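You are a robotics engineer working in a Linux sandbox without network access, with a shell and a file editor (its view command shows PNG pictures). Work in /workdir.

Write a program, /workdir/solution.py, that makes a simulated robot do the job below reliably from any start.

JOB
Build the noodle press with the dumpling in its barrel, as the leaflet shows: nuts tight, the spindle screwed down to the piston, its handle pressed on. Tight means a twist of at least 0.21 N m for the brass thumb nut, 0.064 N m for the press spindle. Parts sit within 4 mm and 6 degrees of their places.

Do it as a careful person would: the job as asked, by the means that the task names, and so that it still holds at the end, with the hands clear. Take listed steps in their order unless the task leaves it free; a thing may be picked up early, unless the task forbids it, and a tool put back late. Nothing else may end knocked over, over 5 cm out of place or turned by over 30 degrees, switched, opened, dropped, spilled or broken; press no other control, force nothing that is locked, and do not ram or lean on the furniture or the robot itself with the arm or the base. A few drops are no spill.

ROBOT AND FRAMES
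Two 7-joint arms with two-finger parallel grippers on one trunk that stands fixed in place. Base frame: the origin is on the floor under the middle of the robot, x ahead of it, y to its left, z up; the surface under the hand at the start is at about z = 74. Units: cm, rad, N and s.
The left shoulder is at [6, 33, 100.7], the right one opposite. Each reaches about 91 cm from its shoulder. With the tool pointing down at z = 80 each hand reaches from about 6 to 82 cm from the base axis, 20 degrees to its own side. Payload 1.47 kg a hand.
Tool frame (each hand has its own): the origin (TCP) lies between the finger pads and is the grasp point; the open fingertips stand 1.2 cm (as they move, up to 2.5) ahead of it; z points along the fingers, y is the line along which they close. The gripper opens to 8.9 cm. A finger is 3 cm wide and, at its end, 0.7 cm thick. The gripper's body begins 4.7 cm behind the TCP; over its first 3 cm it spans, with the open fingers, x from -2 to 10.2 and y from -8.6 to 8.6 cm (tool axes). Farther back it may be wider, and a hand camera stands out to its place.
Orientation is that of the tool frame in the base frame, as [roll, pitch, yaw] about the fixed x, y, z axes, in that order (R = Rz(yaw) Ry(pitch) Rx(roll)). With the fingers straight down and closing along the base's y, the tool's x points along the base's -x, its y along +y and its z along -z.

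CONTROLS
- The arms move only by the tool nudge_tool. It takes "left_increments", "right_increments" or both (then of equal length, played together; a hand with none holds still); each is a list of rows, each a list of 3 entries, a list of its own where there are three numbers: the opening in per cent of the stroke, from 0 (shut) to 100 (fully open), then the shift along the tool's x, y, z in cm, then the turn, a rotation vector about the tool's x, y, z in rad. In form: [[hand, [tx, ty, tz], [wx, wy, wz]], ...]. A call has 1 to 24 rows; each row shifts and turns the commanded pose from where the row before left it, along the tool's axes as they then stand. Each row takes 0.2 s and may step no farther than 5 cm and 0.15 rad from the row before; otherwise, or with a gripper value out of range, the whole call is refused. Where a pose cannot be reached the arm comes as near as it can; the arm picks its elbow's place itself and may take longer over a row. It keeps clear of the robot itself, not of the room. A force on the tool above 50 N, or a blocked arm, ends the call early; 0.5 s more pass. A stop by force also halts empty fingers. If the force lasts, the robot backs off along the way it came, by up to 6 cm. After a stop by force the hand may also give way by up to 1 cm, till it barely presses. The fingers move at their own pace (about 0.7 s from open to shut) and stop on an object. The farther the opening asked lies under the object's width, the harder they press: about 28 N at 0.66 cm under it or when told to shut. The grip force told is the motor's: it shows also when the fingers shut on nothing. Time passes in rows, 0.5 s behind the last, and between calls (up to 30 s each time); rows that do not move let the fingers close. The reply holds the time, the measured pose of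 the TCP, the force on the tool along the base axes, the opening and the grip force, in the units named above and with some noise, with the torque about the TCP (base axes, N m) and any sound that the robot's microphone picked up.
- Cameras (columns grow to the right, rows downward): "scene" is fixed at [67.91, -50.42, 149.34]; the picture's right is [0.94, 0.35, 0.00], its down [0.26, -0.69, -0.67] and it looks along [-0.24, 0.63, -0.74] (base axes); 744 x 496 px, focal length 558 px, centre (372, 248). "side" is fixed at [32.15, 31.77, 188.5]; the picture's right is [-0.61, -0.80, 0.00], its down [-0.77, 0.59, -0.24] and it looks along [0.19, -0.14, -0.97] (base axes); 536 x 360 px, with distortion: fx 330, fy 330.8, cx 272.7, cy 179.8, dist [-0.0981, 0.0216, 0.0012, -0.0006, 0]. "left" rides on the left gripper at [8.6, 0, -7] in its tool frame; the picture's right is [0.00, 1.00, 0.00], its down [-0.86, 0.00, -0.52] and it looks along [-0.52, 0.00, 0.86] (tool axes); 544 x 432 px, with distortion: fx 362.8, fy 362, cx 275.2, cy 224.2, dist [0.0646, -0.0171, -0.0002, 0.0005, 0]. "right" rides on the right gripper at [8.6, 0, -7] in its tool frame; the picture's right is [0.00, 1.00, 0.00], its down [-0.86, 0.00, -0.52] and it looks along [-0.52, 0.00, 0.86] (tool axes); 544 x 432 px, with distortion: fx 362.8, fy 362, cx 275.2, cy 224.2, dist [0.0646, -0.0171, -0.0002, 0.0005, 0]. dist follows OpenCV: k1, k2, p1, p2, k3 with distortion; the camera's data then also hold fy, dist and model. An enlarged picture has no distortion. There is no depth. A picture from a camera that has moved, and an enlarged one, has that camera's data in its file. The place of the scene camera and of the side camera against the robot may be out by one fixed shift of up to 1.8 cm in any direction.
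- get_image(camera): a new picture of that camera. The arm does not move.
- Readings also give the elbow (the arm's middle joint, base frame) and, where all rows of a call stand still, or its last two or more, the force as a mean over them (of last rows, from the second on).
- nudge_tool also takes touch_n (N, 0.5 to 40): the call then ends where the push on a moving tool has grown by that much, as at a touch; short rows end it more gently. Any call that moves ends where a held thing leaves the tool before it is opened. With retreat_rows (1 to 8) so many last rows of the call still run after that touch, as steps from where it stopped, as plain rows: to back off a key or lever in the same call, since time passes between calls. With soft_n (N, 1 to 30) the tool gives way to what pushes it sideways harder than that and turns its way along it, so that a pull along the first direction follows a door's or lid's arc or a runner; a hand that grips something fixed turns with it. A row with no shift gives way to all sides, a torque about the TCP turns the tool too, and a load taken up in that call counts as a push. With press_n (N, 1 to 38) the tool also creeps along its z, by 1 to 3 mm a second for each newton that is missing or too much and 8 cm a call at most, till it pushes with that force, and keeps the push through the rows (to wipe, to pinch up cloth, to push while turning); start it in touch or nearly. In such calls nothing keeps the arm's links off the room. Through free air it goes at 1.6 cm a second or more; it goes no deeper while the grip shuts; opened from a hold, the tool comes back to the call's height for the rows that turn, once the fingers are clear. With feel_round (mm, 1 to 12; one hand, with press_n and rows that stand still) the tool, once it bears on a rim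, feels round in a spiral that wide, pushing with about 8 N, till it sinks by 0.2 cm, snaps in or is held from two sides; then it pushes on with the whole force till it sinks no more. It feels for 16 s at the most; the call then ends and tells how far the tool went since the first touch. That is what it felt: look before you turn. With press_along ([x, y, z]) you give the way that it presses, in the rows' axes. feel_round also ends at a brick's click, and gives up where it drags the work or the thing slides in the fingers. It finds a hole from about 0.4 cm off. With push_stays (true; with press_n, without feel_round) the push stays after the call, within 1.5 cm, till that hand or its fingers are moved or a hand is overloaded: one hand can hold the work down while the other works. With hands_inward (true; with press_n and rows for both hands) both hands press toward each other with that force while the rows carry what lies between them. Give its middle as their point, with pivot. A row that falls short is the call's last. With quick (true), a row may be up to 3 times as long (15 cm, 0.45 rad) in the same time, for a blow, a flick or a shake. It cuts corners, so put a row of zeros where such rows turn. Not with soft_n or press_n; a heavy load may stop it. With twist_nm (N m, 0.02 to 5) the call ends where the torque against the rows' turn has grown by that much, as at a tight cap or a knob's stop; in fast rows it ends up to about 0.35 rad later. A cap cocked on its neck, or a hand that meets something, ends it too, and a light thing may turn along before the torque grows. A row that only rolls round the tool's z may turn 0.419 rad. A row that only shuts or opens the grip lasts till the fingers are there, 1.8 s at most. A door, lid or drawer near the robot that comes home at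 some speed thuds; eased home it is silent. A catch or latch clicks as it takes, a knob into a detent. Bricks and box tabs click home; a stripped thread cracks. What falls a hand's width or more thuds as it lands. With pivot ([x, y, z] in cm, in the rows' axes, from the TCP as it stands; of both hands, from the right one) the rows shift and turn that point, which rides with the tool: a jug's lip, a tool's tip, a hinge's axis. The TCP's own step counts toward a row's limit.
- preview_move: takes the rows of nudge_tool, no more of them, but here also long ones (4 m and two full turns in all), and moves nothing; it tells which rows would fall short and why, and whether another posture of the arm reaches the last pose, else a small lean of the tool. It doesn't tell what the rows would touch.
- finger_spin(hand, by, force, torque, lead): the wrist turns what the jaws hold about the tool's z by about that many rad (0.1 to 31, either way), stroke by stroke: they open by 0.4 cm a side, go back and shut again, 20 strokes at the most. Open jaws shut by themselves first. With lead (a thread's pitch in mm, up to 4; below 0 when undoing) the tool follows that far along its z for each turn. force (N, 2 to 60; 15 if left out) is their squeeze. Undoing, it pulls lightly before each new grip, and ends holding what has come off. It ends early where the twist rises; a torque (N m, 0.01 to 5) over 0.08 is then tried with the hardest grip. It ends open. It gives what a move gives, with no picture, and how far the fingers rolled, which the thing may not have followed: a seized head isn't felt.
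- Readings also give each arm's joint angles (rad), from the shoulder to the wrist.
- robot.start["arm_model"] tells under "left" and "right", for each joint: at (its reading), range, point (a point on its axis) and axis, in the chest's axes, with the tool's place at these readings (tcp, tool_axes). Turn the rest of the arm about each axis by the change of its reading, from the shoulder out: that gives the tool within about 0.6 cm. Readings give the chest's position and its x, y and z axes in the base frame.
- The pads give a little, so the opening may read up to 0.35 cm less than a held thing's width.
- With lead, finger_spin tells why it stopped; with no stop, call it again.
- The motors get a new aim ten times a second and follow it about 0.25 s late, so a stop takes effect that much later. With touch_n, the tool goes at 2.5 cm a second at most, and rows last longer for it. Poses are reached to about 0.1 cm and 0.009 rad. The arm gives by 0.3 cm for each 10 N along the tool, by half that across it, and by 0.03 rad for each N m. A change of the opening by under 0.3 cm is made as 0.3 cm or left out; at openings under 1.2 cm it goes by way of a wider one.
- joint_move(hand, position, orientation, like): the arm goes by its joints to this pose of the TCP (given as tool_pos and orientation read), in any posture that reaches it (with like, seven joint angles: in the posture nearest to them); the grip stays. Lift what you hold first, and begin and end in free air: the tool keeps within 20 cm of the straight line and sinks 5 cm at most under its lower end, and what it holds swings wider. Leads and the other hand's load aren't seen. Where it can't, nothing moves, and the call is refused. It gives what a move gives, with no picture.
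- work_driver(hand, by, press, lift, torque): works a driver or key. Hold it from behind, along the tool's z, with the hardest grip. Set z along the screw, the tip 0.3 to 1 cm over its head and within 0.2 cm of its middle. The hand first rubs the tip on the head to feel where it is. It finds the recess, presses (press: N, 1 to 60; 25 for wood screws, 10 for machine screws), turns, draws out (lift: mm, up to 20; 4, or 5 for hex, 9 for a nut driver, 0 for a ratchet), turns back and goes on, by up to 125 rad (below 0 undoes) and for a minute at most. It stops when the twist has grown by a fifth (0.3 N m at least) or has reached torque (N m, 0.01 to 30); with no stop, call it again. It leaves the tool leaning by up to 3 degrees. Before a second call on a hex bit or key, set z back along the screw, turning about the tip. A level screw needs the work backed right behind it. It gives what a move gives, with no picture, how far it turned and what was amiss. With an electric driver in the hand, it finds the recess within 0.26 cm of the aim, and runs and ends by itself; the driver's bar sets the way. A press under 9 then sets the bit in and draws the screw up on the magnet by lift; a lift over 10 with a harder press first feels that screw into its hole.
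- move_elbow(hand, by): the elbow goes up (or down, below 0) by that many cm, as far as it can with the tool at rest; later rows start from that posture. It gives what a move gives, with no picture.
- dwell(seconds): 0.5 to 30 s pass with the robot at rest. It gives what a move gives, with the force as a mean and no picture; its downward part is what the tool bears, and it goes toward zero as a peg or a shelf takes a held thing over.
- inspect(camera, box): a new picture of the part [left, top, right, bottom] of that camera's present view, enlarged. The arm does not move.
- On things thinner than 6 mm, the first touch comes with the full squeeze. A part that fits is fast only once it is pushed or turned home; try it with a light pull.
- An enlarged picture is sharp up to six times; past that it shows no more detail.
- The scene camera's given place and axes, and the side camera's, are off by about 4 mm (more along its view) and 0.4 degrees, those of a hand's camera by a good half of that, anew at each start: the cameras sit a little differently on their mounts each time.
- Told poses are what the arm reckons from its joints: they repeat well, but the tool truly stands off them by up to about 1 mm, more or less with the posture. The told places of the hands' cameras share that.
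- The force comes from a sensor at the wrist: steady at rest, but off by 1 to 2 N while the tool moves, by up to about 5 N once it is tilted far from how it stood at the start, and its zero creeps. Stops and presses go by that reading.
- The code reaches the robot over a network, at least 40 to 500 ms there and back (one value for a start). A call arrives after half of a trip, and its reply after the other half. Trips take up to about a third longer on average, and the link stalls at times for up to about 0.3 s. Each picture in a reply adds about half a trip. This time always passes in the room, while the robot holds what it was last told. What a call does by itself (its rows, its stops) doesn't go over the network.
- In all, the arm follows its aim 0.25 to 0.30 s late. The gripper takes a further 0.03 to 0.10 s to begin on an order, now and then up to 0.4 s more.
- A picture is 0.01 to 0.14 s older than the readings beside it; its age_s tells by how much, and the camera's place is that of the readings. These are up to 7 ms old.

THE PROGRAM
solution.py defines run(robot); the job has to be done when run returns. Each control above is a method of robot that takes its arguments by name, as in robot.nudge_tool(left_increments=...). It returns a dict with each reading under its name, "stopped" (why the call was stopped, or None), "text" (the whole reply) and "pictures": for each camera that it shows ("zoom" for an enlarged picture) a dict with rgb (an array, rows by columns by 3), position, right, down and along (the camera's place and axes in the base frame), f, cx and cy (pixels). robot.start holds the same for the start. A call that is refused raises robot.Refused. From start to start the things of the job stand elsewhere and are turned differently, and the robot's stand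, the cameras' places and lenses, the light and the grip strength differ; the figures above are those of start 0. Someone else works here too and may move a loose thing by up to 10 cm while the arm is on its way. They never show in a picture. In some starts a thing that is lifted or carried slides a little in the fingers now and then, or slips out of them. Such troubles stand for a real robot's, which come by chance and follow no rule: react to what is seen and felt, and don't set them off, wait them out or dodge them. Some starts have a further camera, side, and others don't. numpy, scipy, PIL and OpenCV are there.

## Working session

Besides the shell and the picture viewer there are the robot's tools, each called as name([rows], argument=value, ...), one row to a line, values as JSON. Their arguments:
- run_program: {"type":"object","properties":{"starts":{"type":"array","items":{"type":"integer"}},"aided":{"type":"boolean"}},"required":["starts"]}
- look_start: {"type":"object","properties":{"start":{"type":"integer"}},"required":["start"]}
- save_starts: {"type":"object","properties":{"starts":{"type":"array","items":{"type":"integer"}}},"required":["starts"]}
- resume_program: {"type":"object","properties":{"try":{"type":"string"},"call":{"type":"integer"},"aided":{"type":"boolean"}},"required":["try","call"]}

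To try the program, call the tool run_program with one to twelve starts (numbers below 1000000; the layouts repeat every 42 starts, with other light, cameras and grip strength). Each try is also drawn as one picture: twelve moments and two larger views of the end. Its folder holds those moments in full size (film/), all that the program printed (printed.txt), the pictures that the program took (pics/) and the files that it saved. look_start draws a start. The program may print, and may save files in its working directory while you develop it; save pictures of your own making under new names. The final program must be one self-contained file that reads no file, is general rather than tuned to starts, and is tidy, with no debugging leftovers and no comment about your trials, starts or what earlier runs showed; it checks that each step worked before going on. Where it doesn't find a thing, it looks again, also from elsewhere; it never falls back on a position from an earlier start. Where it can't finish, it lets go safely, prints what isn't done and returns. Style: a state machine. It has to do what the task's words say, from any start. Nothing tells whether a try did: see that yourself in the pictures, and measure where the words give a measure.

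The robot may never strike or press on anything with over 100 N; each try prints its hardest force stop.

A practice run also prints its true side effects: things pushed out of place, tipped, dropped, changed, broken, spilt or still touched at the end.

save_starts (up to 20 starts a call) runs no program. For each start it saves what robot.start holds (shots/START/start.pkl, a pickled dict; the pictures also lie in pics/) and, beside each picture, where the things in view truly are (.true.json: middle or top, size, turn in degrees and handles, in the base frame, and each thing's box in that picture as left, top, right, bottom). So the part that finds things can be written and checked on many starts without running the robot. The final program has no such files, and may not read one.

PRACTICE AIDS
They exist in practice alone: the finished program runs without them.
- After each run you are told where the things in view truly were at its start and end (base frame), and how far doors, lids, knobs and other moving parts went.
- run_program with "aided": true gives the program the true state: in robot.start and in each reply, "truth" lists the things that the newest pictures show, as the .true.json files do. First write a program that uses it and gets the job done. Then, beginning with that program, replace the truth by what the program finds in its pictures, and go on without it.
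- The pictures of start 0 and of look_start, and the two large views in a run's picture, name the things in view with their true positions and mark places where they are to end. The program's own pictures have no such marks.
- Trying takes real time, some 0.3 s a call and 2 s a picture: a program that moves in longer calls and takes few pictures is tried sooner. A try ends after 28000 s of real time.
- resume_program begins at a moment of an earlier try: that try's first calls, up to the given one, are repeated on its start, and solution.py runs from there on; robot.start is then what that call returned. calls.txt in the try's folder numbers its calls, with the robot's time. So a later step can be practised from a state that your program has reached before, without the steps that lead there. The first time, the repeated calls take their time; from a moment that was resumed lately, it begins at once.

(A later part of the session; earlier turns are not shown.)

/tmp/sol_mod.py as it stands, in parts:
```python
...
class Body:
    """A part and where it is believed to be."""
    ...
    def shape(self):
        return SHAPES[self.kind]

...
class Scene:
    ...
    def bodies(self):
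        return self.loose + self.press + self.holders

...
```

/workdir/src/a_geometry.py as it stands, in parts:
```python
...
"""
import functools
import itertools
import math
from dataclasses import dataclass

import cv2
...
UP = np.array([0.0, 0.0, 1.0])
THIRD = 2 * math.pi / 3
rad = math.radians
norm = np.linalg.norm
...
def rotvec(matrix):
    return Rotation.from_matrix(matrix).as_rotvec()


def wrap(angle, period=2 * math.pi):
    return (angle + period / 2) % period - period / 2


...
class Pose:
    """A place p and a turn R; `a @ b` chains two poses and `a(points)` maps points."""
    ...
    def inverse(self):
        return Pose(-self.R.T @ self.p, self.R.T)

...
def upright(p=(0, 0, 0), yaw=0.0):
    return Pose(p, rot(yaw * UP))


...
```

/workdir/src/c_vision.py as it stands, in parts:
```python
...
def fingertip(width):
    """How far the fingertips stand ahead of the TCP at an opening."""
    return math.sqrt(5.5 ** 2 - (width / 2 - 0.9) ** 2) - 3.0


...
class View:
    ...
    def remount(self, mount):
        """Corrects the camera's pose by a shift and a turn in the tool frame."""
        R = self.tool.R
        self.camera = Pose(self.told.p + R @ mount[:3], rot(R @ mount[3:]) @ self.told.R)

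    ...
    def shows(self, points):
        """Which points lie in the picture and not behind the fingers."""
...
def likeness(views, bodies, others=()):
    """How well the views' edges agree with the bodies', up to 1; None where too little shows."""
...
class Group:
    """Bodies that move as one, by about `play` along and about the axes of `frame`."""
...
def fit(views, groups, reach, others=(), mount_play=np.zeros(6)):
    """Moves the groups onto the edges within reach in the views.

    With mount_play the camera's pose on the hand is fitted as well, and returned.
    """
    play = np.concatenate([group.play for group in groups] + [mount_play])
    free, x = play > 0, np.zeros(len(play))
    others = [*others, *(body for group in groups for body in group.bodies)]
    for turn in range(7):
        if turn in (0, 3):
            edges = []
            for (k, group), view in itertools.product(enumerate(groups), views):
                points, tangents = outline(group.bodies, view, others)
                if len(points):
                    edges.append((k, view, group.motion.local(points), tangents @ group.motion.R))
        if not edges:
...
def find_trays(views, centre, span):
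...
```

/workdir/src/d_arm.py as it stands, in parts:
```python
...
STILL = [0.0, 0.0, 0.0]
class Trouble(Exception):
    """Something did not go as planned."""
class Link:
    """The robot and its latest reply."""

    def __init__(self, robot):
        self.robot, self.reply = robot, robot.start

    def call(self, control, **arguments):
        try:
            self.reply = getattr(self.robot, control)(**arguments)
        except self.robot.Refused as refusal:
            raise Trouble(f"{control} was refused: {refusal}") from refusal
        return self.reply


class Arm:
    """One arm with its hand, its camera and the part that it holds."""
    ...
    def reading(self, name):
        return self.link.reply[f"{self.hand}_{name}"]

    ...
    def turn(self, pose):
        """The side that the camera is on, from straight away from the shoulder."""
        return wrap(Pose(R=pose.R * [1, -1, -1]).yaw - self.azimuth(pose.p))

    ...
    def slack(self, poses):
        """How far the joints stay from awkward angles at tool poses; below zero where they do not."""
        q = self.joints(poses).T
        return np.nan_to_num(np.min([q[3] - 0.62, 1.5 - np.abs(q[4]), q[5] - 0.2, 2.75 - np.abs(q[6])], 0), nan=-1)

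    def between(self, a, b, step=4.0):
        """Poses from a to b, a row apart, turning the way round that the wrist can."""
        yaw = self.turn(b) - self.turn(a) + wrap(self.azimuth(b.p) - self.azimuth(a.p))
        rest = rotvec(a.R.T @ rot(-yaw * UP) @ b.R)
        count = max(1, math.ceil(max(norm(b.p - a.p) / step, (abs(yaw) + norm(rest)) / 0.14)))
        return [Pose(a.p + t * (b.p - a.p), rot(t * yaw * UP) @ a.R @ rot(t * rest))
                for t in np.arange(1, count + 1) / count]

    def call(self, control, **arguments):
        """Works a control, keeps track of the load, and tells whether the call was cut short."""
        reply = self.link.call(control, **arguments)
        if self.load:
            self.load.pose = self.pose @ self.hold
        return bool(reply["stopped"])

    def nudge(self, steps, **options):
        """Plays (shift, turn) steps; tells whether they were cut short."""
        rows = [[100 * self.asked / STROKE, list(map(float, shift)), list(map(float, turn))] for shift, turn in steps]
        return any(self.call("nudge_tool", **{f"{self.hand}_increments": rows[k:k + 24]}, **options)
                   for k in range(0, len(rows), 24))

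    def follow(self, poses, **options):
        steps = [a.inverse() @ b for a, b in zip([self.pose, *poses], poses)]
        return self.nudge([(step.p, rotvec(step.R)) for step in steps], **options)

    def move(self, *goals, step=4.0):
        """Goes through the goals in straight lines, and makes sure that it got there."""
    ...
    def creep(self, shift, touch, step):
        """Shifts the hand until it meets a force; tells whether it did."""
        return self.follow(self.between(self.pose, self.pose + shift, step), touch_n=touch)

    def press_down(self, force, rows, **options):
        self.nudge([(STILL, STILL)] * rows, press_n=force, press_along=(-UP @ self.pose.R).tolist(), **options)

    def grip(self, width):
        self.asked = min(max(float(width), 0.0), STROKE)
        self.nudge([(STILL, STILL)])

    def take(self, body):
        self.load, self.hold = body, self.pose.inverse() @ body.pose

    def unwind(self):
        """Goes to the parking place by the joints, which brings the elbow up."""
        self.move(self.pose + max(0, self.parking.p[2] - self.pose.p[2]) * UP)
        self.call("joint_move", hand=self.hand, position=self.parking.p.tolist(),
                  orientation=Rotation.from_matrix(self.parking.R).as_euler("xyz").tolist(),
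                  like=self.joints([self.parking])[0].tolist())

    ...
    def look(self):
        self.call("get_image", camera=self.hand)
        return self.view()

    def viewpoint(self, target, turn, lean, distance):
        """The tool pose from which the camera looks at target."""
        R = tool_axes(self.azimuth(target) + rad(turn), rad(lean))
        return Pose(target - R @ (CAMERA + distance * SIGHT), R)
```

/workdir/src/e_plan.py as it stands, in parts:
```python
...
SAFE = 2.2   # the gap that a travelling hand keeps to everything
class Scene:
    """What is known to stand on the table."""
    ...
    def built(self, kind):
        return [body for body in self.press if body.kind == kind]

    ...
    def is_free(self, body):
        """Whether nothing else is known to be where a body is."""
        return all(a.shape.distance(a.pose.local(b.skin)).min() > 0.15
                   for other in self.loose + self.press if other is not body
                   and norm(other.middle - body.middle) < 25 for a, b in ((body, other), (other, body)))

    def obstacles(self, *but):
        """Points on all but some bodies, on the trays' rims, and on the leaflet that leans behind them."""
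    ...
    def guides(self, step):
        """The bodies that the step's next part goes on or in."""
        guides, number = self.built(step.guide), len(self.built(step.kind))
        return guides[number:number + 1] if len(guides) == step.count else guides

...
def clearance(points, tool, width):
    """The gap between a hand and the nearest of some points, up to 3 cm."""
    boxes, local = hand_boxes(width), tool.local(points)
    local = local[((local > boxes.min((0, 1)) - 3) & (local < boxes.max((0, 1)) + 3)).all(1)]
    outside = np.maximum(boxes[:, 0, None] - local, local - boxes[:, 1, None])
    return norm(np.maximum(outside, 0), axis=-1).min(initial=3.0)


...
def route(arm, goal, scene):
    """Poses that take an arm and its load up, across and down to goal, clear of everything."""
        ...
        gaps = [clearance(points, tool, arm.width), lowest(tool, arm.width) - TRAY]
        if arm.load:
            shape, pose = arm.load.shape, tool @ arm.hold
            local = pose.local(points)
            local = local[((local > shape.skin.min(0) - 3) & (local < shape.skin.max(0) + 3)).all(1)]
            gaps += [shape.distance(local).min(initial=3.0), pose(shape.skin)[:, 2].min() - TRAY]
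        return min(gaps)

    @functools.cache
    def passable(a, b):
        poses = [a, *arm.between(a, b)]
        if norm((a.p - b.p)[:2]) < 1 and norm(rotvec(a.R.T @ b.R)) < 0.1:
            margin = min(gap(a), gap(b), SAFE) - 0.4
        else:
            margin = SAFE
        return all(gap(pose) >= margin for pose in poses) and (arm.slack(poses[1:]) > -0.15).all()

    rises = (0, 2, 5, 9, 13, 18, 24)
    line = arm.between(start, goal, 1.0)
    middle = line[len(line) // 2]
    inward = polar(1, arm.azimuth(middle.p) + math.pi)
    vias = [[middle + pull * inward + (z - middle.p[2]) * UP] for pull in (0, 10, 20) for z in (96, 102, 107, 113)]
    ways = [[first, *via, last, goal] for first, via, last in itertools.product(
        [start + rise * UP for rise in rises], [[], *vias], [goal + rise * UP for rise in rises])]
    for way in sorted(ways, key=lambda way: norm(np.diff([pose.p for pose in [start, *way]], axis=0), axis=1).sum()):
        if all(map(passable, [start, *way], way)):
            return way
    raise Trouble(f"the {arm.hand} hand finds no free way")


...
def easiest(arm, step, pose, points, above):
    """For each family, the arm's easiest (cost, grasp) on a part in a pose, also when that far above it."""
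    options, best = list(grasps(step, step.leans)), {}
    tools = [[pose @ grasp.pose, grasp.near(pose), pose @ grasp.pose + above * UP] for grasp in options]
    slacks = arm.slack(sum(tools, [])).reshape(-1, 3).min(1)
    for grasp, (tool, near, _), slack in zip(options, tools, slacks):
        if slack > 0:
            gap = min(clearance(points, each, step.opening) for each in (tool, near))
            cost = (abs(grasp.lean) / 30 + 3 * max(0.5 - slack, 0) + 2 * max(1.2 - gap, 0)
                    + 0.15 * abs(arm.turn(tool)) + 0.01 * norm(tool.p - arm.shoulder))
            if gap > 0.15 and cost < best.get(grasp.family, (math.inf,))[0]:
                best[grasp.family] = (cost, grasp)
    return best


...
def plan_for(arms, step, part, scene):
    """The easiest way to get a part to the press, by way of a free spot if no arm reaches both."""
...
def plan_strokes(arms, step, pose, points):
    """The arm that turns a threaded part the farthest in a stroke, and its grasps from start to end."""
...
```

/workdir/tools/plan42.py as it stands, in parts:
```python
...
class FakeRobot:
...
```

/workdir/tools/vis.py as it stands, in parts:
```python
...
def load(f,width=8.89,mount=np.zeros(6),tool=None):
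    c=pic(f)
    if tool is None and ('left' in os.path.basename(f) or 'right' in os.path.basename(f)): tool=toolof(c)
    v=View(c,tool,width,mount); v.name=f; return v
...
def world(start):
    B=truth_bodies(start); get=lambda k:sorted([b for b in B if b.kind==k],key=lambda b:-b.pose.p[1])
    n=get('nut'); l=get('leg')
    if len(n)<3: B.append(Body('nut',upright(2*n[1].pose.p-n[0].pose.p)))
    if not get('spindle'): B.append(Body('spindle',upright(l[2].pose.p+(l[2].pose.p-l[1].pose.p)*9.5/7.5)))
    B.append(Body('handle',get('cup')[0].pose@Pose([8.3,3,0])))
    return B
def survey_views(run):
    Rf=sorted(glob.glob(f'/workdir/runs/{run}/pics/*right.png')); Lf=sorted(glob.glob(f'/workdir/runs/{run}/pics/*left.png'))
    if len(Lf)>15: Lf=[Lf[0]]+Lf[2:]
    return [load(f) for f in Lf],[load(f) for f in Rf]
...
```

```bash
cd /workdir; python3 - <<'EOF'
p='src/e_plan.py'; s=open(p).read()
old=s[s.index("    @functools.cache"):s.index("    rises = (0, 2")]
new='''    @functools.cache
    def passable(a, b, margin):
        poses = [a, *arm.between(a, b, 1.8 * margin)]
        if norm((a.p - b.p)[:2]) < 1 and norm(rotvec(a.R.T @ b.R)) < 0.1:
            margin = min(gap(a), gap(b), margin) - 0.4
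        return all(gap(pose) >= margin for pose in poses) and (arm.slack(poses[1:]) > -0.15).all()

'''
s=s.replace(old,new)
old=s[s.index("    for way in sorted(ways"):s.index('    raise Trouble(f"the {arm.hand} hand finds no free way")')]
new='''    ways.sort(key=lambda way: norm(np.diff([pose.p for pose in [start, *way]], axis=0), axis=1).sum())
    for margin, way in itertools.product((SAFE, SAFE / 2), ways):
        if all(passable(a, b, margin) for a, b in zip([start, *way], way)):
            return way
'''
s=s.replace(old,new)
s=s.replace("3 * max(0.5 - slack, 0) + 2 * max(1.2 - gap, 0)\n","3 * max(0.5 - slack, 0) + 2 * max(1.2 - gap, 0) - 0.2 * gap\n")
open(p,'w').write(s)
EOF
cat > src/f_job.py <<'EOF'


# ----------------------------------------------------------------------------- the job

MOUNT_PLAY = np.array([0.3, 0.3, 0.3, 0.006, 0.006, 0.006])
IN_HOLDERS = ("leg", "spindle")
SEEN = 0.27     # the least likeness of a part that is really there


class State(enum.Enum):
    SURVEY = enum.auto()    # find the trays and all parts
    CHOOSE = enum.auto()    # pick the next part, the hand and the grasp
    REACH = enum.auto()     # bring the hand up to the part
    GRASP = enum.auto()     # take it and lift it
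    HAND_ON = enum.auto()   # put it down where the other hand reaches it
    ALIGN = enum.auto()     # carry it to the press and line it up
    SEAT = enum.auto()      # lower it into its place
    RELEASE = enum.auto()   # let go and draw back
    CHECK = enum.auto()     # see that it sits where it should
    SCREW = enum.auto()     # turn it tight
    PRESS = enum.auto()     # press it on from above
    SEARCH = enum.auto()    # find a part that is not where it was
    RECOVER = enum.auto()   # get clear after trouble
    FINISH = enum.auto()
    GIVE_UP = enum.auto()
    END = enum.auto()


def sliding(body, play):
    """A body that may have slid and turned on its support."""
    return Group([body], [play, play, 0, 0, 0, play / body.shape.radius * bool(body.shape.period)])


class Job:
    """The state machine: each state is the method of its name, which returns the next state."""

    def __init__(self, robot):
        self.link = Link(robot)
        self.arms = [Arm(self.link, hand) for hand in ("right", "left")]
        self.scene = Scene()
        self.todo = [step for step in LEAFLET for _ in range(step.count)]
        self.part = self.plan = self.arm = None
        self.troubles = 0

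    @property
    def step(self):
        return self.todo[0]

    def run(self, state=State.SURVEY):
        while state is not State.END:
            try:
                state = self.enter(state)
            except Trouble as trouble:
                print(f"{self.step.kind if self.todo else 'end'}: {trouble}")
                self.troubles += 1
                if state in (State.FINISH, State.GIVE_UP):
                    state = State.END
                else:
                    state = State.RECOVER if self.troubles <= 8 and state is not State.SURVEY else State.GIVE_UP

    def enter(self, state):
        return getattr(self, state.name.lower())()

    # ------------------------------------------------------------------------- helpers

    def park(self, arm):
        if norm(arm.pose.p - arm.parking.p) > 2:
            arm.move(*route(arm, arm.parking, self.scene))

    def travel(self, arm, goal):
        """Moves a hand to goal round everything, with the other one out of the way."""
        if arm is not self.arm:
            if self.arm:
                self.park(self.arm)
            self.arm = arm
        if abs(arm.reading("joint angles")[2]) > 0.9 and not arm.load and norm(goal.p - arm.pose.p) > 15:
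            self.park(arm)
            arm.unwind()
        arm.move(*route(arm, goal, self.scene))

    def look_round(self, arm, target, stations):
        """Views of target from those (turn, lean, distance) stations that the arm reaches."""
        views = []
        for station in stations:
            pose = arm.viewpoint(target, *station)
            if arm.slack([pose])[0] > 0 and clearance(self.scene.obstacles(), pose, arm.width) > SAFE:
                self.travel(arm, pose)
                views.append(arm.look())
        return views

    def holding(self):
        """Makes sure that the part is still between the fingers."""
        arm = self.plan.arm
        if abs(arm.width - self.step.width) > 0.3 + 0.15 * self.step.width or arm.reading("gripper_force") < 0.8:
            arm.load = None
            raise Trouble("it is not in the fingers")

    # -------------------------------------------------------------------------- survey

    def survey(self):
        scene, views = self.scene, {arm: [arm.view()] for arm in self.arms}
        for arm in self.arms:
            arm.unwind()
        for arm, y in zip(self.arms + self.arms[1:], (-20, 20, 58)):
            views[arm] += self.look_round(arm, np.array([52, y, TRAY]), [(0, 22, 44)])
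        rounds = [[(95, 0, 45), (-95, 0, 45), (0, 30, 40)], [(50, 15, 41), (-50, 15, 41), (140, 0, 45)]]
        for stations in rounds:
            trays = find_trays(sum(views.values(), []), (54, 18), (40, 76))
            for arm in self.arms if trays else ():
                tray = min(trays, key=lambda tray: abs(tray.pose.p[1] - 40 * arm.side))
                views[arm] += self.look_round(arm, tray.pose(TRAY * UP), stations)
            self.take_stock(views)
            if not self.missing():
                return State.CHOOSE
        raise Trouble("not found: " + ", ".join(self.missing()))

    def missing(self):
        found = [body.kind for body in self.scene.bodies]
        return [kind for kind, count in [("foot", 1)] + [(step.kind, step.count) for step in LEAFLET]
                if found.count(kind) < count]

    def take_stock(self, views):
        """Finds the trays and the parts in both hands' views, and corrects the cameras' poses by them."""
        scene, every = self.scene, sum(views.values(), [])
        scene.loose, scene.press, scene.holders = [], [], []
        for kinds in (("foot", "dish", "plate", "cup", "barrel", "dumpling", "piston", "yoke", "nut"),
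                      ("leg", "sleeve", "spindle", "handle")):
            scene.trays = find_trays(every, (54, 18), (40, 76))
            if not scene.trays:
                return
            found = [each for kind in kinds for each in self.candidates(every, kind, (54, 18), (34, 70))]
            for score, body in sorted(found, key=lambda each: -each[0]):
                if score > SEEN and body.kind in self.missing() and scene.is_free(body):
                    (scene.press if body.kind == "foot" else scene.loose).append(body)
            for arm in self.arms:
                arm.mount = fit(views[arm], [sliding(body, 0.5) for body in scene.bodies], 0.7, (), MOUNT_PLAY)
        for body in scene.press:
            body.pose = upright(body.pose.p, wrap(body.pose.yaw, THIRD))
        for body in scene.loose:
            if body.kind in IN_HOLDERS:
                body.pose = upright(body.pose.p, max(scene.trays, key=lambda t: t.depth(body.pose.p)).pose.yaw)
            if body.kind in (*IN_HOLDERS, "sleeve"):
                scene.holders.append(Body("holder", upright([*body.pose.p[:2], TRAY])))

    def candidates(self, views, kind, centre, span):
        """Places where the views show a part standing: the foot on the table, all else on the trays."""
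        def floor(places):
            depth = self.scene.depth(places)
            if kind == "foot":
                return np.where(depth < -5, TABLE, np.nan)
            return np.where(depth > 1, TRAY + 0.1 * (kind in IN_HOLDERS), np.nan)

        most = 4 + (STEPS[kind].count if kind in STEPS else -2)
        return search(views, kind, Pose(), centre, span, floor, most, self.scene.bodies)

    # ----------------------------------------------------------------- fetching a part

    def choose(self):
        if not self.todo:
            return State.FINISH
        if self.part not in self.scene.loose:
            self.part = min((body for body in self.scene.loose if body.kind == self.step.kind),
                            key=lambda body: norm(body.pose.p - self.scene.press[0].pose.p))
        self.plan = plan_for(self.arms, self.step, self.part, self.scene)
        return State.REACH

    def see_part(self, views, play):
        """Corrects the loose part's pose; tells whether it is there."""
        before, others = self.part.pose, self.scene.loose + self.scene.press
        fit(views, [sliding(self.part, play)], play + 0.1, others)
        if (likeness(views[-1:], [self.part], others) or 0) > SEEN:
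            return True
        self.part.pose = before
        return False

    def reach(self):
        arm, grasp = self.plan.arm, self.plan.take
        arm.grip(self.step.opening)
        self.travel(arm, grasp.near(self.part.pose) + 3 * UP)
        if not self.see_part([arm.look()], 0.6):
            return State.SEARCH
        arm.move(grasp.near(self.part.pose))
        return State.GRASP if self.see_part([arm.look()], 0.3) else State.SEARCH

    def grasp(self):
        arm, part, step = self.plan.arm, self.part, self.step
        near, goal = self.plan.take.near(part.pose), part.pose @ self.plan.take.pose
        arm.follow([near, *arm.between(near, goal, 0.5)], touch_n=7)
        if norm(arm.pose.p - goal.p) > 0.3:
            arm.move(near)
            raise Trouble("the fingers met something on their way in")
        if step.kind == "dumpling":
            self.grip_gently(arm)
        else:
            arm.grip(0)
        self.holding()
        arm.take(part)
        arm.hold.p[1] = self.plan.take.pose.inverse().p[1]
        arm.move(arm.pose + 3.5 * UP, step=0.8)
        self.holding()
        return State.HAND_ON if self.plan.spot else State.ALIGN

    def grip_gently(self, arm):
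        """Closes the fingers by steps until they hold the dumpling without denting it."""
        for squeeze in (0.35, 0.67, 1.0):
            arm.grip(self.step.width - squeeze + 0.0)
            forces = []
            for _ in range(4):
                arm.call("dwell", seconds=0.5)
                forces.append(arm.reading("gripper_force"))
            if np.mean(forces) > 2.4:
                return

    def hand_on(self):
        arm, spot = self.plan.arm, self.plan.spot
        self.travel(arm, self.plan.tool(spot) + 3.5 * UP)
        self.holding()
        arm.move(self.plan.tool(spot) + 0.8 * UP)
        arm.creep(-1.2 * UP, 3, 0.1)
        self.let_go()
        self.part.pose = upright([*self.part.pose.p[:2], spot.p[2]], self.part.pose.yaw)
        return State.CHOOSE

    def let_go(self):
        arm = self.plan.arm
        arm.load = None
        arm.grip(self.step.opening)
        arm.move(arm.pose @ Pose(-self.plan.take.back * UP), step=1.5)

    # ------------------------------------------------------------------ building it in

    def see_press(self, view, reach):
        """Corrects the press's pose as this hand sees it; tells whether it is there."""
        press, others = self.scene.press, self.scene.loose
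        before = [body.pose for body in press]
        fit([view], [Group(press, [reach, reach, 0, 0, 0, reach / 15])], reach, others)
        if (likeness([view], press, others) or 0) > SEEN:
            return True
        for body, pose in zip(press, before):
            body.pose = pose
        return False

    def see_load(self, view):
        """Corrects the held part's pose in the fingers."""
        arm = self.plan.arm
        fit([view], [Group([arm.load], [0.2, 0.05, 0.1, 0.003, 0.02, 0.003], arm.pose)], 0.4, self.scene.press)
        arm.take(arm.load)

    def see_guides(self, view):
        """Corrects the poses of the bodies that the part has to find; legs may lean in their sockets."""
        groups = [Group([guide], [0, 0, 0, 0.008, 0.008, 0] if guide.kind == "leg" else [0.08, 0.08, 0, 0, 0, 0])
                  for guide in self.scene.guides(self.step) if guide.kind != "foot"]
        if groups:
            fit([view], groups, 0.25, self.scene.bodies)

    def align(self):
        arm, step = self.plan.arm, self.step
        for height, reach in ((3.5, 0.7), (0.9, 0.3)):
            self.travel(arm, self.plan.tool(self.scene.place(step)) + (step.entry + height) * UP)
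            self.holding()
            view = arm.look()
            if not self.see_press(view, reach):
                raise Trouble("the press is not where it was")
            self.see_load(view)
            self.see_guides(view)
        return State.SEAT

    def seat(self):
        arm, step, place = self.plan.arm, self.step, self.scene.place(self.step)
        self.link.heard.clear()

        def gap():
            return arm.load.pose.p[2] - place.p[2]

        def lower(to, touch, pace):
            if gap() > to:
                arm.creep((to - gap()) * UP, touch, pace)

        aside = (place.p - arm.load.pose.p) * [1, 1, 0]
        arm.follow([arm.pose + aside + 0.2 * UP, arm.pose + aside + -0.4 * UP])
        inside = max(step.entry - 0.9, 0)
        lower(inside - 0.1, 5, 0.1)
        if gap() > (step.entry + inside) / 2 and step.push:
            arm.press_down(min(step.push + 2, 10), 5, feel_round=4)
        if gap() > (step.entry + inside) / 2:
            raise Trouble("it does not go in")
        for _ in range(3):
            if gap() > 1.0:
                lower(0.7, 10, 0.5)
        if step.push:
            lower(-0.4 - step.push / 30, step.push, 0.1)
        else:
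            lower(0, 4, 0.1)
        self.holding()
        return State.RELEASE

    def release(self):
        self.let_go()
        place = self.scene.place(self.step)
        if self.step.kind == "dumpling":
            place.p[2] = self.scene.built("barrel")[0].pose.p[2]
        self.part.pose = place
        return State.CHECK

    def check(self):
        arm, part, step = self.plan.arm, self.part, self.step
        self.scene.loose.remove(part)
        self.scene.press.append(part)
        view = arm.look()
        self.see_press(view, 0.3)
        found = Body(part.kind, part.pose)
        others = [body for body in self.scene.bodies if body is not part]
        fit([view], [Group([found], [0.3, 0.3, 0.3, 0.04, 0.04, 0])], 0.5, others)
        self.verdict = (likeness([view], [found], others), found.pose.p - part.pose.p, found.pose.tilt)
        if step.thread:
            return State.SCREW
        if step.kind == "handle" and "snap" not in self.link.heard:
            return State.PRESS
        return self.done()

    def done(self):
        self.todo.pop(0)
        self.troubles = 0
        return State.CHOOSE

    def screw(self):
        part, step, thread = self.part, self.step, self.step.thread
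        arm, run = plan_strokes(self.arms, step, part.pose, self.scene.obstacles(part))
        arm.grip(step.opening)
        self.travel(arm, run[0].near(part.pose))
        if not self.see_press(arm.look(), 0.6):
            raise Trouble("the press is not where it was")
        near, first = run[0].near(part.pose), part.pose @ run[0].pose
        arm.follow([near, *arm.between(near, first, 0.5)], touch_n=7)
        if norm(arm.pose.p - first.p) > 0.3:
            raise Trouble("the fingers met something on their way in")
        home = self.scene.press[0].pose.p[2] + thread.home
        turned, stops = 0.0, 0
        while stops < 2:
            if turned > 70:
                raise Trouble("it does not get tight")
            arm.grip(0)
            angle, stopped = self.stroke(arm, run, part.pose.p[2] - home < 1.2 * thread.pitch)
            stops = stops + 1 if stopped and (angle < 0.5 or not stops) else int(stopped)
            turned += angle
            part.pose.p[2] = max(home, part.pose.p[2] - angle * thread.pitch / (2 * math.pi))
            arm.grip(step.opening)
            if stops < 2:
                self.swing_back(arm, run)
        arm.move(arm.pose @ Pose(-run[0].back * UP), step=1.5)
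        part.pose.p[2] = home
        return self.done()

    def stroke(self, arm, run, slowly):
        """Turns the held part clockwise as far as the wrist goes; returns the angle and whether it got tight."""
        before, span = arm.turn(arm.pose), rad(15) * (len(run) - 1)
        sink = -(0.1 + span * self.step.thread.pitch / (4 * math.pi)) * UP
        if run[0].lean:
            poses = [self.part.pose @ grasp.pose + sink for grasp in run]
            path = [pose for a, b in zip([arm.pose, *poses], poses) for pose in arm.between(a, b)]
            stopped = arm.follow(path, twist_nm=self.step.thread.twist)
        else:
            count = math.ceil(span / (0.13 if slowly else 0.3))
            arm.nudge([(sink @ arm.pose.R, STILL)])
            stopped = arm.nudge([(STILL, span / count * UP)] * count, twist_nm=self.step.thread.twist)
        return before - arm.turn(arm.pose), stopped

    def swing_back(self, arm, run):
        """Brings the open fingers back to the start of a stroke."""
        poses = [self.part.pose @ grasp.pose for grasp in reversed(run)]
        if run[0].lean:
            arm.move(*[pose for pose in poses[:-1] if arm.turn(pose) > arm.turn(arm.pose)], poses[-1])
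        else:
            angle = arm.turn(poses[-1]) - arm.turn(arm.pose)
            count = max(1, math.ceil(angle / 0.4))
            arm.nudge([(STILL, -angle / count * UP)] * count)
            arm.follow([poses[-1]])

    def press(self):
        arm = self.plan.arm
        tool = Pose(self.part.top + (fingertip(0) + 1) * UP, arm.pose.R)
        arm.grip(0)
        arm.move(tool)
        arm.creep(-1.6 * UP, 6, 0.1)
        for force in (22, 30, 38):
            if "snap" not in self.link.heard:
                arm.press_down(force, 12)
        arm.move(arm.pose + 4 * UP)
        return self.done()

    # ------------------------------------------------------------------------- trouble

    def search(self):
        part = self.part
        arm = min(self.arms, key=lambda arm: norm(part.pose.p - arm.shoulder))
        self.scene.loose.remove(part)
        try:
            views = self.look_round(arm, part.pose.p * [1, 1, 0] + TRAY * UP, [(70, 10, 40), (-70, 10, 40), (0, 30, 38)])
            found = [each for each in self.candidates(views, part.kind, part.pose.p, (16, 16))
                     if each[0] > SEEN and self.scene.is_free(each[1])]
        finally:
            self.scene.loose.append(part)
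        if not found:
            raise Trouble("it is nowhere to be seen")
        self.troubles += 1
        part.pose = max(found, key=lambda each: each[0])[1].pose
        return State.CHOOSE if self.troubles <= 8 else State.GIVE_UP

    def recover(self):
        arm = self.arm
        if arm.load:
            self.holding()
            arm.move(arm.pose + 2 * UP, step=0.8)
            return State.HAND_ON if self.plan.spot else State.ALIGN
        arm.grip(self.step.opening)
        arm.move(arm.pose @ Pose(-5 * UP), step=1.5)
        return State.SEARCH if self.part in self.scene.loose else State.SCREW

    def finish(self):
        for arm in self.arms:
            self.park(arm)
        print("The noodle press is built.")
        return State.END

    def give_up(self):
        print("Not done:", ", ".join(step.kind for step in self.todo))
        for arm in self.arms:
            self.park(arm)
        return State.END


def run(robot):
    Job(robot).run()
EOF
python3 - <<'EOF'
p='/workdir/src/d_arm.py'; s=open(p).read()
s=s.replace('''    """The robot and its latest reply."""

    def __init__(self, robot):
        self.robot, self.reply = robot, robot.start
''','''    """The robot, its latest reply and the sounds that it has heard."""

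    def __init__(self, robot):
        self.robot, self.reply, self.heard = robot, robot.start, set()
''')
s=s.replace('''from refusal
        return self.reply''','''from refusal
        for sounds in re.findall(r"heard: (.*)", self.reply["text"]):
            self.heard.update(re.findall(r"\\w+", sounds))
        return self.reply''')
open(p,'w').write(s)
p='/workdir/src/a_geometry.py'; s=open(p).read()
s=s.replace("import functools","import enum\nimport functools").replace("import math\n","import math\nimport re\n")
open(p,'w').write(s)
EOF
cat > /tmp/stock.py <<'EOF'
import sys; sys.path.insert(0,'/workdir/tools')
from plan42 import *
for run in sys.argv[1:]:
    n=int(run.split('start')[1]); job=Job(FakeRobot(n)); L,R=survey_views(run)
    views={job.arms[0]:[R[0],R[2],R[3],R[4]],job.arms[1]:[L[0],L[3],L[4],L[10]]}
    t=time.time(); job.take_stock(views); print(run,'time',round(time.time()-t,1),'missing',job.missing(),[a.mount.round(3) for a in job.arms])
    B=world(n); every=sum(views.values(),[])
    print(' '.join(f"{b.kind}:{likeness([v for v in every if v.shows(b.middle)],[b],job.scene.loose):.2f}/{min(norm((b.pose.p-t.pose.p)[:2]) for t in B if t.kind==b.kind):.2f}" for b in job.scene.loose+job.scene.press))
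EOF
(python3 /tmp/stock.py 026_start4 027_start14 027_start25 > /tmp/a.txt 2>&1 & python3 /tmp/stock.py 027_start3 027_start31 > /tmp/b.txt 2>&1;  python3 tools/plan42.py 13 36 41 | grep -E "==|!!!|^leg" >> /tmp/b.txt; wait); cat /tmp/a.txt /tmp/b.txt
```

```text
026_start4 time 17.3 missing [] [array([ 0.107, -0.089, -0.362, -0.   ,  0.001, -0.004]), array([-0.108, -0.178, -0.129,  0.002, -0.003, -0.003])]
dumpling:0.86/0.16 barrel:0.87/0.11 nut:0.83/0.19 piston:0.82/0.10 cup:0.85/0.14 dish:0.91/0.11 plate:0.93/0.17 nut:0.78/0.12 nut:0.25/0.81 yoke:0.80/0.18 sleeve:0.78/0.09 sleeve:0.56/0.23 sleeve:0.73/0.03 leg:0.13/0.58 leg:0.16/0.34 leg:0.19/0.38 handle:0.46/1.17 spindle:0.46/0.06 foot:0.76/0.10
027_start14 time 15.5 missing [] [array([-0.191, -0.268,  0.347, -0.008, -0.   ,  0.   ]), array([ 0.041,  0.159, -0.294,  0.003, -0.001, -0.004])]
dumpling:0.88/0.17 barrel:0.87/0.11 plate:0.93/0.11 nut:0.82/0.22 piston:0.82/0.17 nut:0.63/0.18 yoke:0.81/0.13 nut:0.63/0.12 dish:0.85/0.13 cup:0.83/0.12 sleeve:0.59/0.31 sleeve:0.46/0.17 sleeve:0.46/0.19 leg:0.38/0.32 leg:0.45/0.23 handle:0.43/1.53 spindle:0.45/0.16 leg:0.24/0.45 foot:0.72/0.14
027_start25 time 14.3 missing [] [array([-0.061,  0.128, -0.107,  0.003,  0.002, -0.004]), array([ 0.234, -0.244, -0.145, -0.002, -0.003, -0.002])]
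dumpling:0.91/0.18 plate:0.92/0.32 dish:0.83/0.22 cup:0.84/0.22 barrel:0.71/0.35 yoke:0.81/0.34 piston:0.59/0.37 nut:0.60/0.43 nut:0.75/0.13 nut:0.67/0.42 sleeve:0.57/0.30 sleeve:0.65/0.10 sleeve:0.47/0.29 handle:0.48/1.13 spindle:0.10/0.54 leg:0.43/0.10 leg:0.24/0.44 leg:0.08/0.47 foot:0.41/0.14
027_start3 time 17.1 missing [] [array([-0.067, -0.134,  0.071,  0.001,  0.004,  0.002]), array([-0.203, -0.047, -0.185,  0.005,  0.003,  0.003])]
plate:0.93/0.19 barrel:0.88/0.11 dumpling:0.88/0.20 cup:0.83/0.22 dish:0.87/0.29 nut:0.66/0.27 yoke:0.82/0.20 piston:0.69/0.32 nut:0.40/0.34 nut:0.68/0.28 sleeve:0.55/0.29 sleeve:0.47/0.31 sleeve:0.60/0.30 handle:0.49/1.21 spindle:0.32/0.14 leg:0.44/0.02 leg:0.44/0.04 leg:0.23/0.38 foot:0.64/0.26
027_start31 time 14.1 missing [] [array([-0.233, -0.063, -0.067,  0.   , -0.004,  0.001]), array([-0.542,  0.217,  0.173,  0.001,  0.003, -0.002])]
plate:0.92/0.05 dish:0.88/0.04 cup:0.82/0.12 barrel:0.85/0.14 dumpling:0.87/0.16 yoke:0.84/0.06 nut:0.82/0.15 nut:0.80/0.15 piston:0.81/0.12 nut:0.81/0.14 sleeve:0.43/0.36 sleeve:0.31/0.43 sleeve:0.76/0.09 handle:0.48/1.40 spindle:0.43/0.05 leg:0.41/0.04 leg:0.16/0.49 leg:0.11/0.56 foot:0.69/0.02
== start 13 [55.5 24.9 74. ] {}
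leg      left  lean  15 turn    -7   -19 gap 3.0 3.0 slack 0.58 0.49 low 13.80 plan 0.2s 0cm/0.0s 35cm/0.0s 21cm/0.0s 
leg      left  lean  15 turn    -1   -85 gap 3.0 3.0 slack 0.65 0.78 low 13.80 plan 0.2s 0cm/0.0s 27cm/0.0s 38cm/0.0s 
leg      right lean  15 turn   -22    15 gap 3.0 3.0 slack 0.60 0.68 low 13.80 plan 0.2s 28cm/0.0s 55cm/0.0s 39cm/0.1s 
== start 36 [49.6 15.2 74. ] {}
leg      left  lean  15 turn   -12   -26 gap 3.0 3.0 slack 0.60 0.48 low 13.80 plan 0.2s 0cm/0.0s 36cm/0.0s 21cm/0.0s 
leg      left  lean  15 turn     8   -74 gap 3.0 3.0 slack 0.66 0.70 low 13.80 plan 0.2s 0cm/0.0s 27cm/0.0s 38cm/0.0s 
leg      right lean   0 turn   -14    14 gap 3.0 3.0 slack 0.86 0.88 low 13.80 plan 0.2s 36cm/0.0s 45cm/0.0s 41cm/0.1s 
== start 41 [56.2 25.  74. ] {}
leg      left  lean  15 turn    -7   -22 gap 3.0 3.0 slack 0.58 0.51 low 13.80 plan 0.2s 0cm/0.0s 35cm/0.0s 21cm/0.0s 
leg      left  lean  15 turn    -1   -88 gap 3.0 3.0 slack 0.65 0.80 low 13.80 plan 0.2s 0cm/0.0s 26cm/0.0s 37cm/0.0s 
leg      right lean  15 turn   -22    12 gap 3.0 3.0 slack 0.60 0.68 low 13.80 plan 0.2s 28cm/0.0s 55cm/0.0s 39cm/0.1s 
```

```bash
cd /workdir; python3 - <<'EOF'
p='src/c_vision.py'; s=open(p).read()
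s=s.replace("""        R = self.tool.R
        self.camera =""","""        R, self.mount = self.tool.R, mount.copy()
        self.camera =""")
s=s.replace("""    free, x = play > 0, np.zeros(len(play))
""","""    free, x = play > 0, np.r_[np.zeros(6 * len(groups)), views[0].mount if views else np.zeros(6)]
""")
open(p,'w').write(s)
p='src/f_job.py'; s=open(p).read()
s=s.replace("""                arm.mount = fit(views[arm], [sliding(body, 0.5) for body in scene.bodies], 0.7, (), MOUNT_PLAY)
""","""                own = [sliding(body, 0.5) for body in scene.bodies if self.surveyor(body.pose.p) is arm]
                arm.mount = fit(views[arm], own, reach, scene.bodies, MOUNT_PLAY)
""")
s=s.replace("""        for kinds in (("foot", "dish", "plate", "cup", "barrel", "dumpling", "piston", "yoke", "nut"),
                      ("leg", "sleeve", "spindle", "handle")):""","""        for kinds, reach in ((("foot", "dish", "plate", "cup", "barrel", "dumpling", "piston", "yoke", "nut"), 0.7),
                             (("leg", "sleeve", "spindle", "handle"), 0.3)):""")
s=s.replace('''    def missing(self):''','''    def surveyor(self, point):
        """The arm on whose side of the trays' middle a point lies; the left one has the foot, too."""
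        return self.arms[int(point[1] > np.mean([tray.pose.p[1] for tray in self.scene.trays]) - 9)]

    def missing(self):''')
open(p,'w').write(s)
EOF
(python3 /tmp/stock.py 026_start4 027_start14 027_start25 > /tmp/a.txt 2>&1 & python3 /tmp/stock.py 027_start3 027_start31 > /tmp/b.txt 2>&1; wait); cat /tmp/a.txt /tmp/b.txt
```

```text
026_start4 time 16.3 missing [] [array([ 0.111, -0.069, -0.374, -0.   ,  0.001, -0.004]), array([-0.105, -0.197, -0.121,  0.001, -0.003, -0.003])]
dumpling:0.86/0.16 barrel:0.88/0.12 nut:0.83/0.18 piston:0.83/0.16 cup:0.85/0.14 dish:0.91/0.11 plate:0.93/0.17 nut:0.82/0.20 nut:0.82/0.21 yoke:0.80/0.17 sleeve:0.81/0.12 sleeve:0.79/0.12 sleeve:0.76/0.11 leg:0.55/0.07 leg:0.52/0.09 leg:0.48/0.09 handle:0.47/1.22 spindle:0.46/0.07 foot:0.76/0.10
027_start14 time 14.3 missing [] [array([-0.187, -0.263,  0.356, -0.008, -0.   ,  0.001]), array([ 0.056,  0.145, -0.27 ,  0.003, -0.001, -0.004])]
dumpling:0.88/0.17 barrel:0.87/0.11 plate:0.93/0.11 nut:0.82/0.23 piston:0.82/0.18 nut:0.74/0.24 yoke:0.81/0.14 nut:0.74/0.28 dish:0.85/0.14 cup:0.83/0.11 sleeve:0.75/0.16 sleeve:0.73/0.25 sleeve:0.68/0.21 leg:0.48/0.23 handle:0.46/1.36 leg:0.46/0.16 spindle:0.45/0.16 leg:0.44/0.19 foot:0.72/0.14
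027_start25 time 13.7 missing [] [array([-0.04 ,  0.139, -0.117,  0.003,  0.002, -0.004]), array([ 0.227, -0.313, -0.151, -0.003, -0.003, -0.002])]
dumpling:0.91/0.19 plate:0.92/0.33 dish:0.81/0.23 cup:0.83/0.23 barrel:0.87/0.15 yoke:0.81/0.34 piston:0.77/0.13 nut:0.76/0.16 nut:0.76/0.19 nut:0.76/0.17 sleeve:0.77/0.01 sleeve:0.77/0.09 sleeve:0.76/0.07 handle:0.47/1.07 spindle:0.47/0.12 leg:0.44/0.11 leg:0.39/0.13 leg:0.39/0.09 foot:0.40/0.17
027_start3 time 15.9 missing [] [array([-0.067, -0.137,  0.074,  0.001,  0.004,  0.002]), array([-0.213, -0.037, -0.194,  0.005,  0.003,  0.003])]
plate:0.93/0.19 barrel:0.87/0.11 dumpling:0.88/0.20 cup:0.83/0.22 dish:0.87/0.29 nut:0.72/0.26 yoke:0.82/0.21 piston:0.76/0.12 nut:0.72/0.25 nut:0.72/0.24 sleeve:0.74/0.06 sleeve:0.72/0.12 sleeve:0.69/0.05 handle:0.49/1.21 spindle:0.46/0.08 leg:0.44/0.03 leg:0.44/0.04 leg:0.41/0.05 foot:0.64/0.26
027_start31 time 13.7 missing [] [array([-0.196, -0.018, -0.069,  0.   , -0.004,  0.003]), array([-0.688,  0.22 ,  0.118, -0.001,  0.005, -0.001])]
plate:0.93/0.04 dish:0.89/0.02 cup:0.85/0.05 barrel:0.85/0.15 dumpling:0.87/0.17 yoke:0.84/0.04 nut:0.82/0.15 nut:0.80/0.14 piston:0.81/0.12 nut:0.81/0.13 sleeve:0.78/0.06 sleeve:0.76/0.04 sleeve:0.76/0.10 handle:0.48/1.32 spindle:0.43/0.08 leg:0.41/0.07 leg:0.41/0.02 leg:0.41/0.06 foot:0.70/0.05
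```

```bash
cd /workdir; ls runs/027_start3 runs/027_start3/pics | head -50; head -5 runs/027_start3/calls.txt
cat > dev/z_debug.py <<'EOF'


# ======================= development wrapper =======================
import io, pickle, base64, time, traceback, zlib
np.set_printoptions(suppress=True, precision=2, linewidth=200)
_G = globals()
class _P(pickle.Pickler):
    def persistent_id(s, o):
        if isinstance(o, type) and _G.get(o.__name__) is o and o is not Rotation: return ('c', o.__name__)
        if isinstance(o, Link): return ('l', 0)
        if isinstance(o, Step): return ('s', o.kind)
def _dumps(o):
    b = io.BytesIO(); _P(b).dump(o); return b.getvalue()
def _loads(b, link):
    class U(pickle.Unpickler):
        def persistent_load(s, i): return _G[i[1]] if i[0] == 'c' else link if i[0] == 'l' else STEPS[i[1]]
    return U(io.BytesIO(b)).load()
_D = dict(n=0, job=None, state=None, snaps=[], looks=[], log=None, pics=0, truth=[])
def _log(*a):
    if _D['log'] is None: _D['log'] = open('log.txt', 'w')
    print(*a, file=_D['log'], flush=True)
_call0 = Link.call
def _call(self, control, **k):
    try: r = _call0(self, control, **k)
    finally: _D['n'] += 1
    hand = k.get('hand') or k.get('camera') or ('left' if 'left_increments' in k else 'right' if 'right_increments' in k else (_D['job'].arm.hand if _D['job'].arm else 'left'))
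    opts = {a: (np.round(b, 2).tolist() if not isinstance(b, str) else b) for a, b in k.items() if 'incre' not in a and a not in ('hand', 'camera', 'press_along', 'like', 'orientation', 'position')}
    rows = k.get(hand + '_increments')
    extra = [l for l in r['text'].split('\n') if not l.startswith(('clock', 'left_', 'right_', 'chest', 'left joints', 'right joints', 'picture'))]
    if hand in ('left', 'right'):
        g = lambda n: np.array(r[f'{hand}_{n}'])
        _log(f"   #{_D['n']} [{r['clock']:.1f}] {hand[0].upper()} {control[:5]} {len(rows) if rows else ''} {opts or ''} p{g('tool_pos')} f{g('ft_force')} t{g('ft_torque')} w{g('width')} g{g('gripper_force')} q{g('joint angles')[[2,3,6]]}", ' | '.join(extra)[:200] if control != 'get_image' else '')
    if r.get('pictures'): _D['pics'] += 1; _D['truth'] = r.get('truth', [])
    return r
Link.call = _call
_look0 = Arm.look
def _look(self):
    v = _look0(self); job = _D['job']
    _D['looks'].append(dict(n=_D['n'], pic=_D['pics'], hand=self.hand, state=_D['state'].name, job=zlib.compress(_dumps(job)), p=self.pose.p, R=self.pose.R, width=self.width, truth=_D['truth']))
    if job.todo and _D['state'].name != 'SURVEY':
        for t in _D['truth']:
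            if t['name'].endswith(job.step.kind) and job.part and norm(np.array(t['centre']) - job.part.middle) < 6:
                _log('      TRUE', t['name'], t['centre'], t['yaw'], t['tilt'], t['foot_top_z'])
    return v
Arm.look = _look
_fit0 = fit
def fit(views, groups, reach, others=(), mount_play=np.zeros(6)):
    before = [g.bodies[0].pose for g in groups]
    x = _fit0(views, groups, reach, others, mount_play)
    if _D['state'].name not in ('SURVEY', 'SEARCH'):
        for g, b in zip(groups, before):
            o = g.bodies[0]; l = likeness(views, g.bodies, others)
            _log(f"      fit {o.kind}{'+' if len(g.bodies) > 1 else ''} d{o.pose.p - b.p} r{rotvec(o.pose.R @ b.R.T) * 57.3} -> {o.pose.p} top {o.top} yaw {o.pose.yaw * 57.3:.1f} like {l if l is None else round(l, 2)}")
    return x
_enter0 = Job.enter
def _save():
    pickle.dump(dict(snaps=_D['snaps'], looks=_D['looks']), open('state.pkl', 'wb'))
def _enter(self, state):
    _D['state'] = state
    _D['snaps'].append((_D['n'], state.name, self.todo[0].kind if self.todo else '', zlib.compress(_dumps(self))))
    if STOP and state.name == STOP[0] and len(self.todo) <= STOP[1]: return State.FINISH if STOP[0] != 'FINISH' else State.END
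    p = self.plan
    _log(f"{state.name} {self.todo[0].kind if self.todo else ''} call {_D['n']} t {self.link.reply['clock']:.0f}", f"{p.arm.hand} lean {p.take.lean} facing {p.take.facing*57.3:.0f}->{p.put.facing*57.3:.0f} {'relay' if p.spot else ''}" if state.name == 'REACH' else '')
    try:
        nxt = _enter0(self, state)
    except Trouble as e:
        _log('TROUBLE', e); print(f"  (call {_D['n']}, {state.name})"); _D['troubles'] = _D.get('troubles', 0) + 1
        if _D['troubles'] > MAXTROUBLE: return State.END
        raise
    finally:
        _save()
    if state.name == 'SURVEY':
        _log('mounts', [a.mount.round(3).tolist() for a in self.arms])
        for b in self.scene.loose + self.scene.press: _log('   ', b.kind, b.pose.p, round(b.pose.yaw * 57.3, 1))
    if state.name == 'CHECK': _log('      verdict', getattr(self, 'verdict', ''))
    if nxt.name == 'SEARCH': print(f"  search {self.step.kind} after {state.name} (call {_D['n']})")
    return nxt
Job.enter = _enter
def run(robot):
    try:
        if RESUME:
            link = Link(robot); n, state, blob = RESUME
            job = _loads(zlib.decompress(base64.b64decode(blob)), link); _D['n'] = n; _D['job'] = job; _D['state'] = State[state]
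            if 'experiment' in _G: return experiment(job)
            job.run(State[state])
        else:
            _D['job'] = job = Job(robot); job.run()
        print('clock', job.link.reply['clock'], 'calls', _D['n'], 'left to do', len(job.todo))
    except Exception:
        print(traceback.format_exc()); _log(traceback.format_exc())
EOF
cat > tools/build.py <<'EOF'
"""build.py [final] [resume=RUN:CALL[:STATE]] [stop=STATE:N] [max=N] [exp=FILE]"""
import sys,glob,pickle,base64
a=dict(x.split('=') if '=' in x else (x,1) for x in sys.argv[1:])
s=''.join(open(f).read() for f in sorted(glob.glob('/workdir/src/[a-y]_*.py')))
if 'final' not in a:
    res=None
    if 'resume' in a:
        run,call,*st=a['resume'].split(':'); d=glob.glob(f'/workdir/runs/{run}*')[0]
        sn=[x for x in pickle.load(open(d+'/state.pkl','rb'))['snaps'] if x[0]==int(call) and (not st or x[1]==st[0])][0]
        res=(sn[0],sn[1],base64.b64encode(sn[3]).decode()); print('resume',d,sn[:3])
    stop=(a['stop'].split(':')[0],int(a['stop'].split(':')[1])) if 'stop' in a else None
    s+=f"\nRESUME={res!r}\nSTOP={stop!r}\nMAXTROUBLE={int(a.get('max',99))}\n"+open('/workdir/dev/z_debug.py').read()
    if 'exp' in a: s+=open(a['exp']).read()
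open('/workdir/solution.py','w').write(s); compile(s,'s','exec'); print(len(s.split('\n')),'lines')
EOF
python3 tools/build.py stop=CHOOSE:15 max=2
```

```text
runs/027_start3:
calls.txt
film
film.png
pics
printed.txt
solution.py

runs/027_start3/pics:
000_left.json
000_left.png
000_right.json
000_right.png
000_scene.json
000_scene.png
000_side.json
000_side.png
002_right.json
002_right.png
004_right.json
004_right.png
007_right.json
007_right.png
010_right.json
010_right.png
014_left.json
014_left.png
016_left.json
016_left.png
020_left.json
020_left.png
023_left.json
023_left.png
025_left.json
025_left.png
027_left.json
027_left.png
030_left.json
030_left.png
032_left.json
032_left.png
035_left.json
035_left.png
037_left.json
037_left.png
040_left.json
040_left.png
042_left.json
042_left.png
045_left.json
1 1.4 s nudge_tool
2 1.7 s get_image
3 4.9 s nudge_tool
4 5.2 s get_image
5 9.4 s nudge_tool
1545 lines
```

```bash
cd /workdir; python3 tools/build.py stop=CHOOSE:13 max=2
```

```text
1545 lines
```

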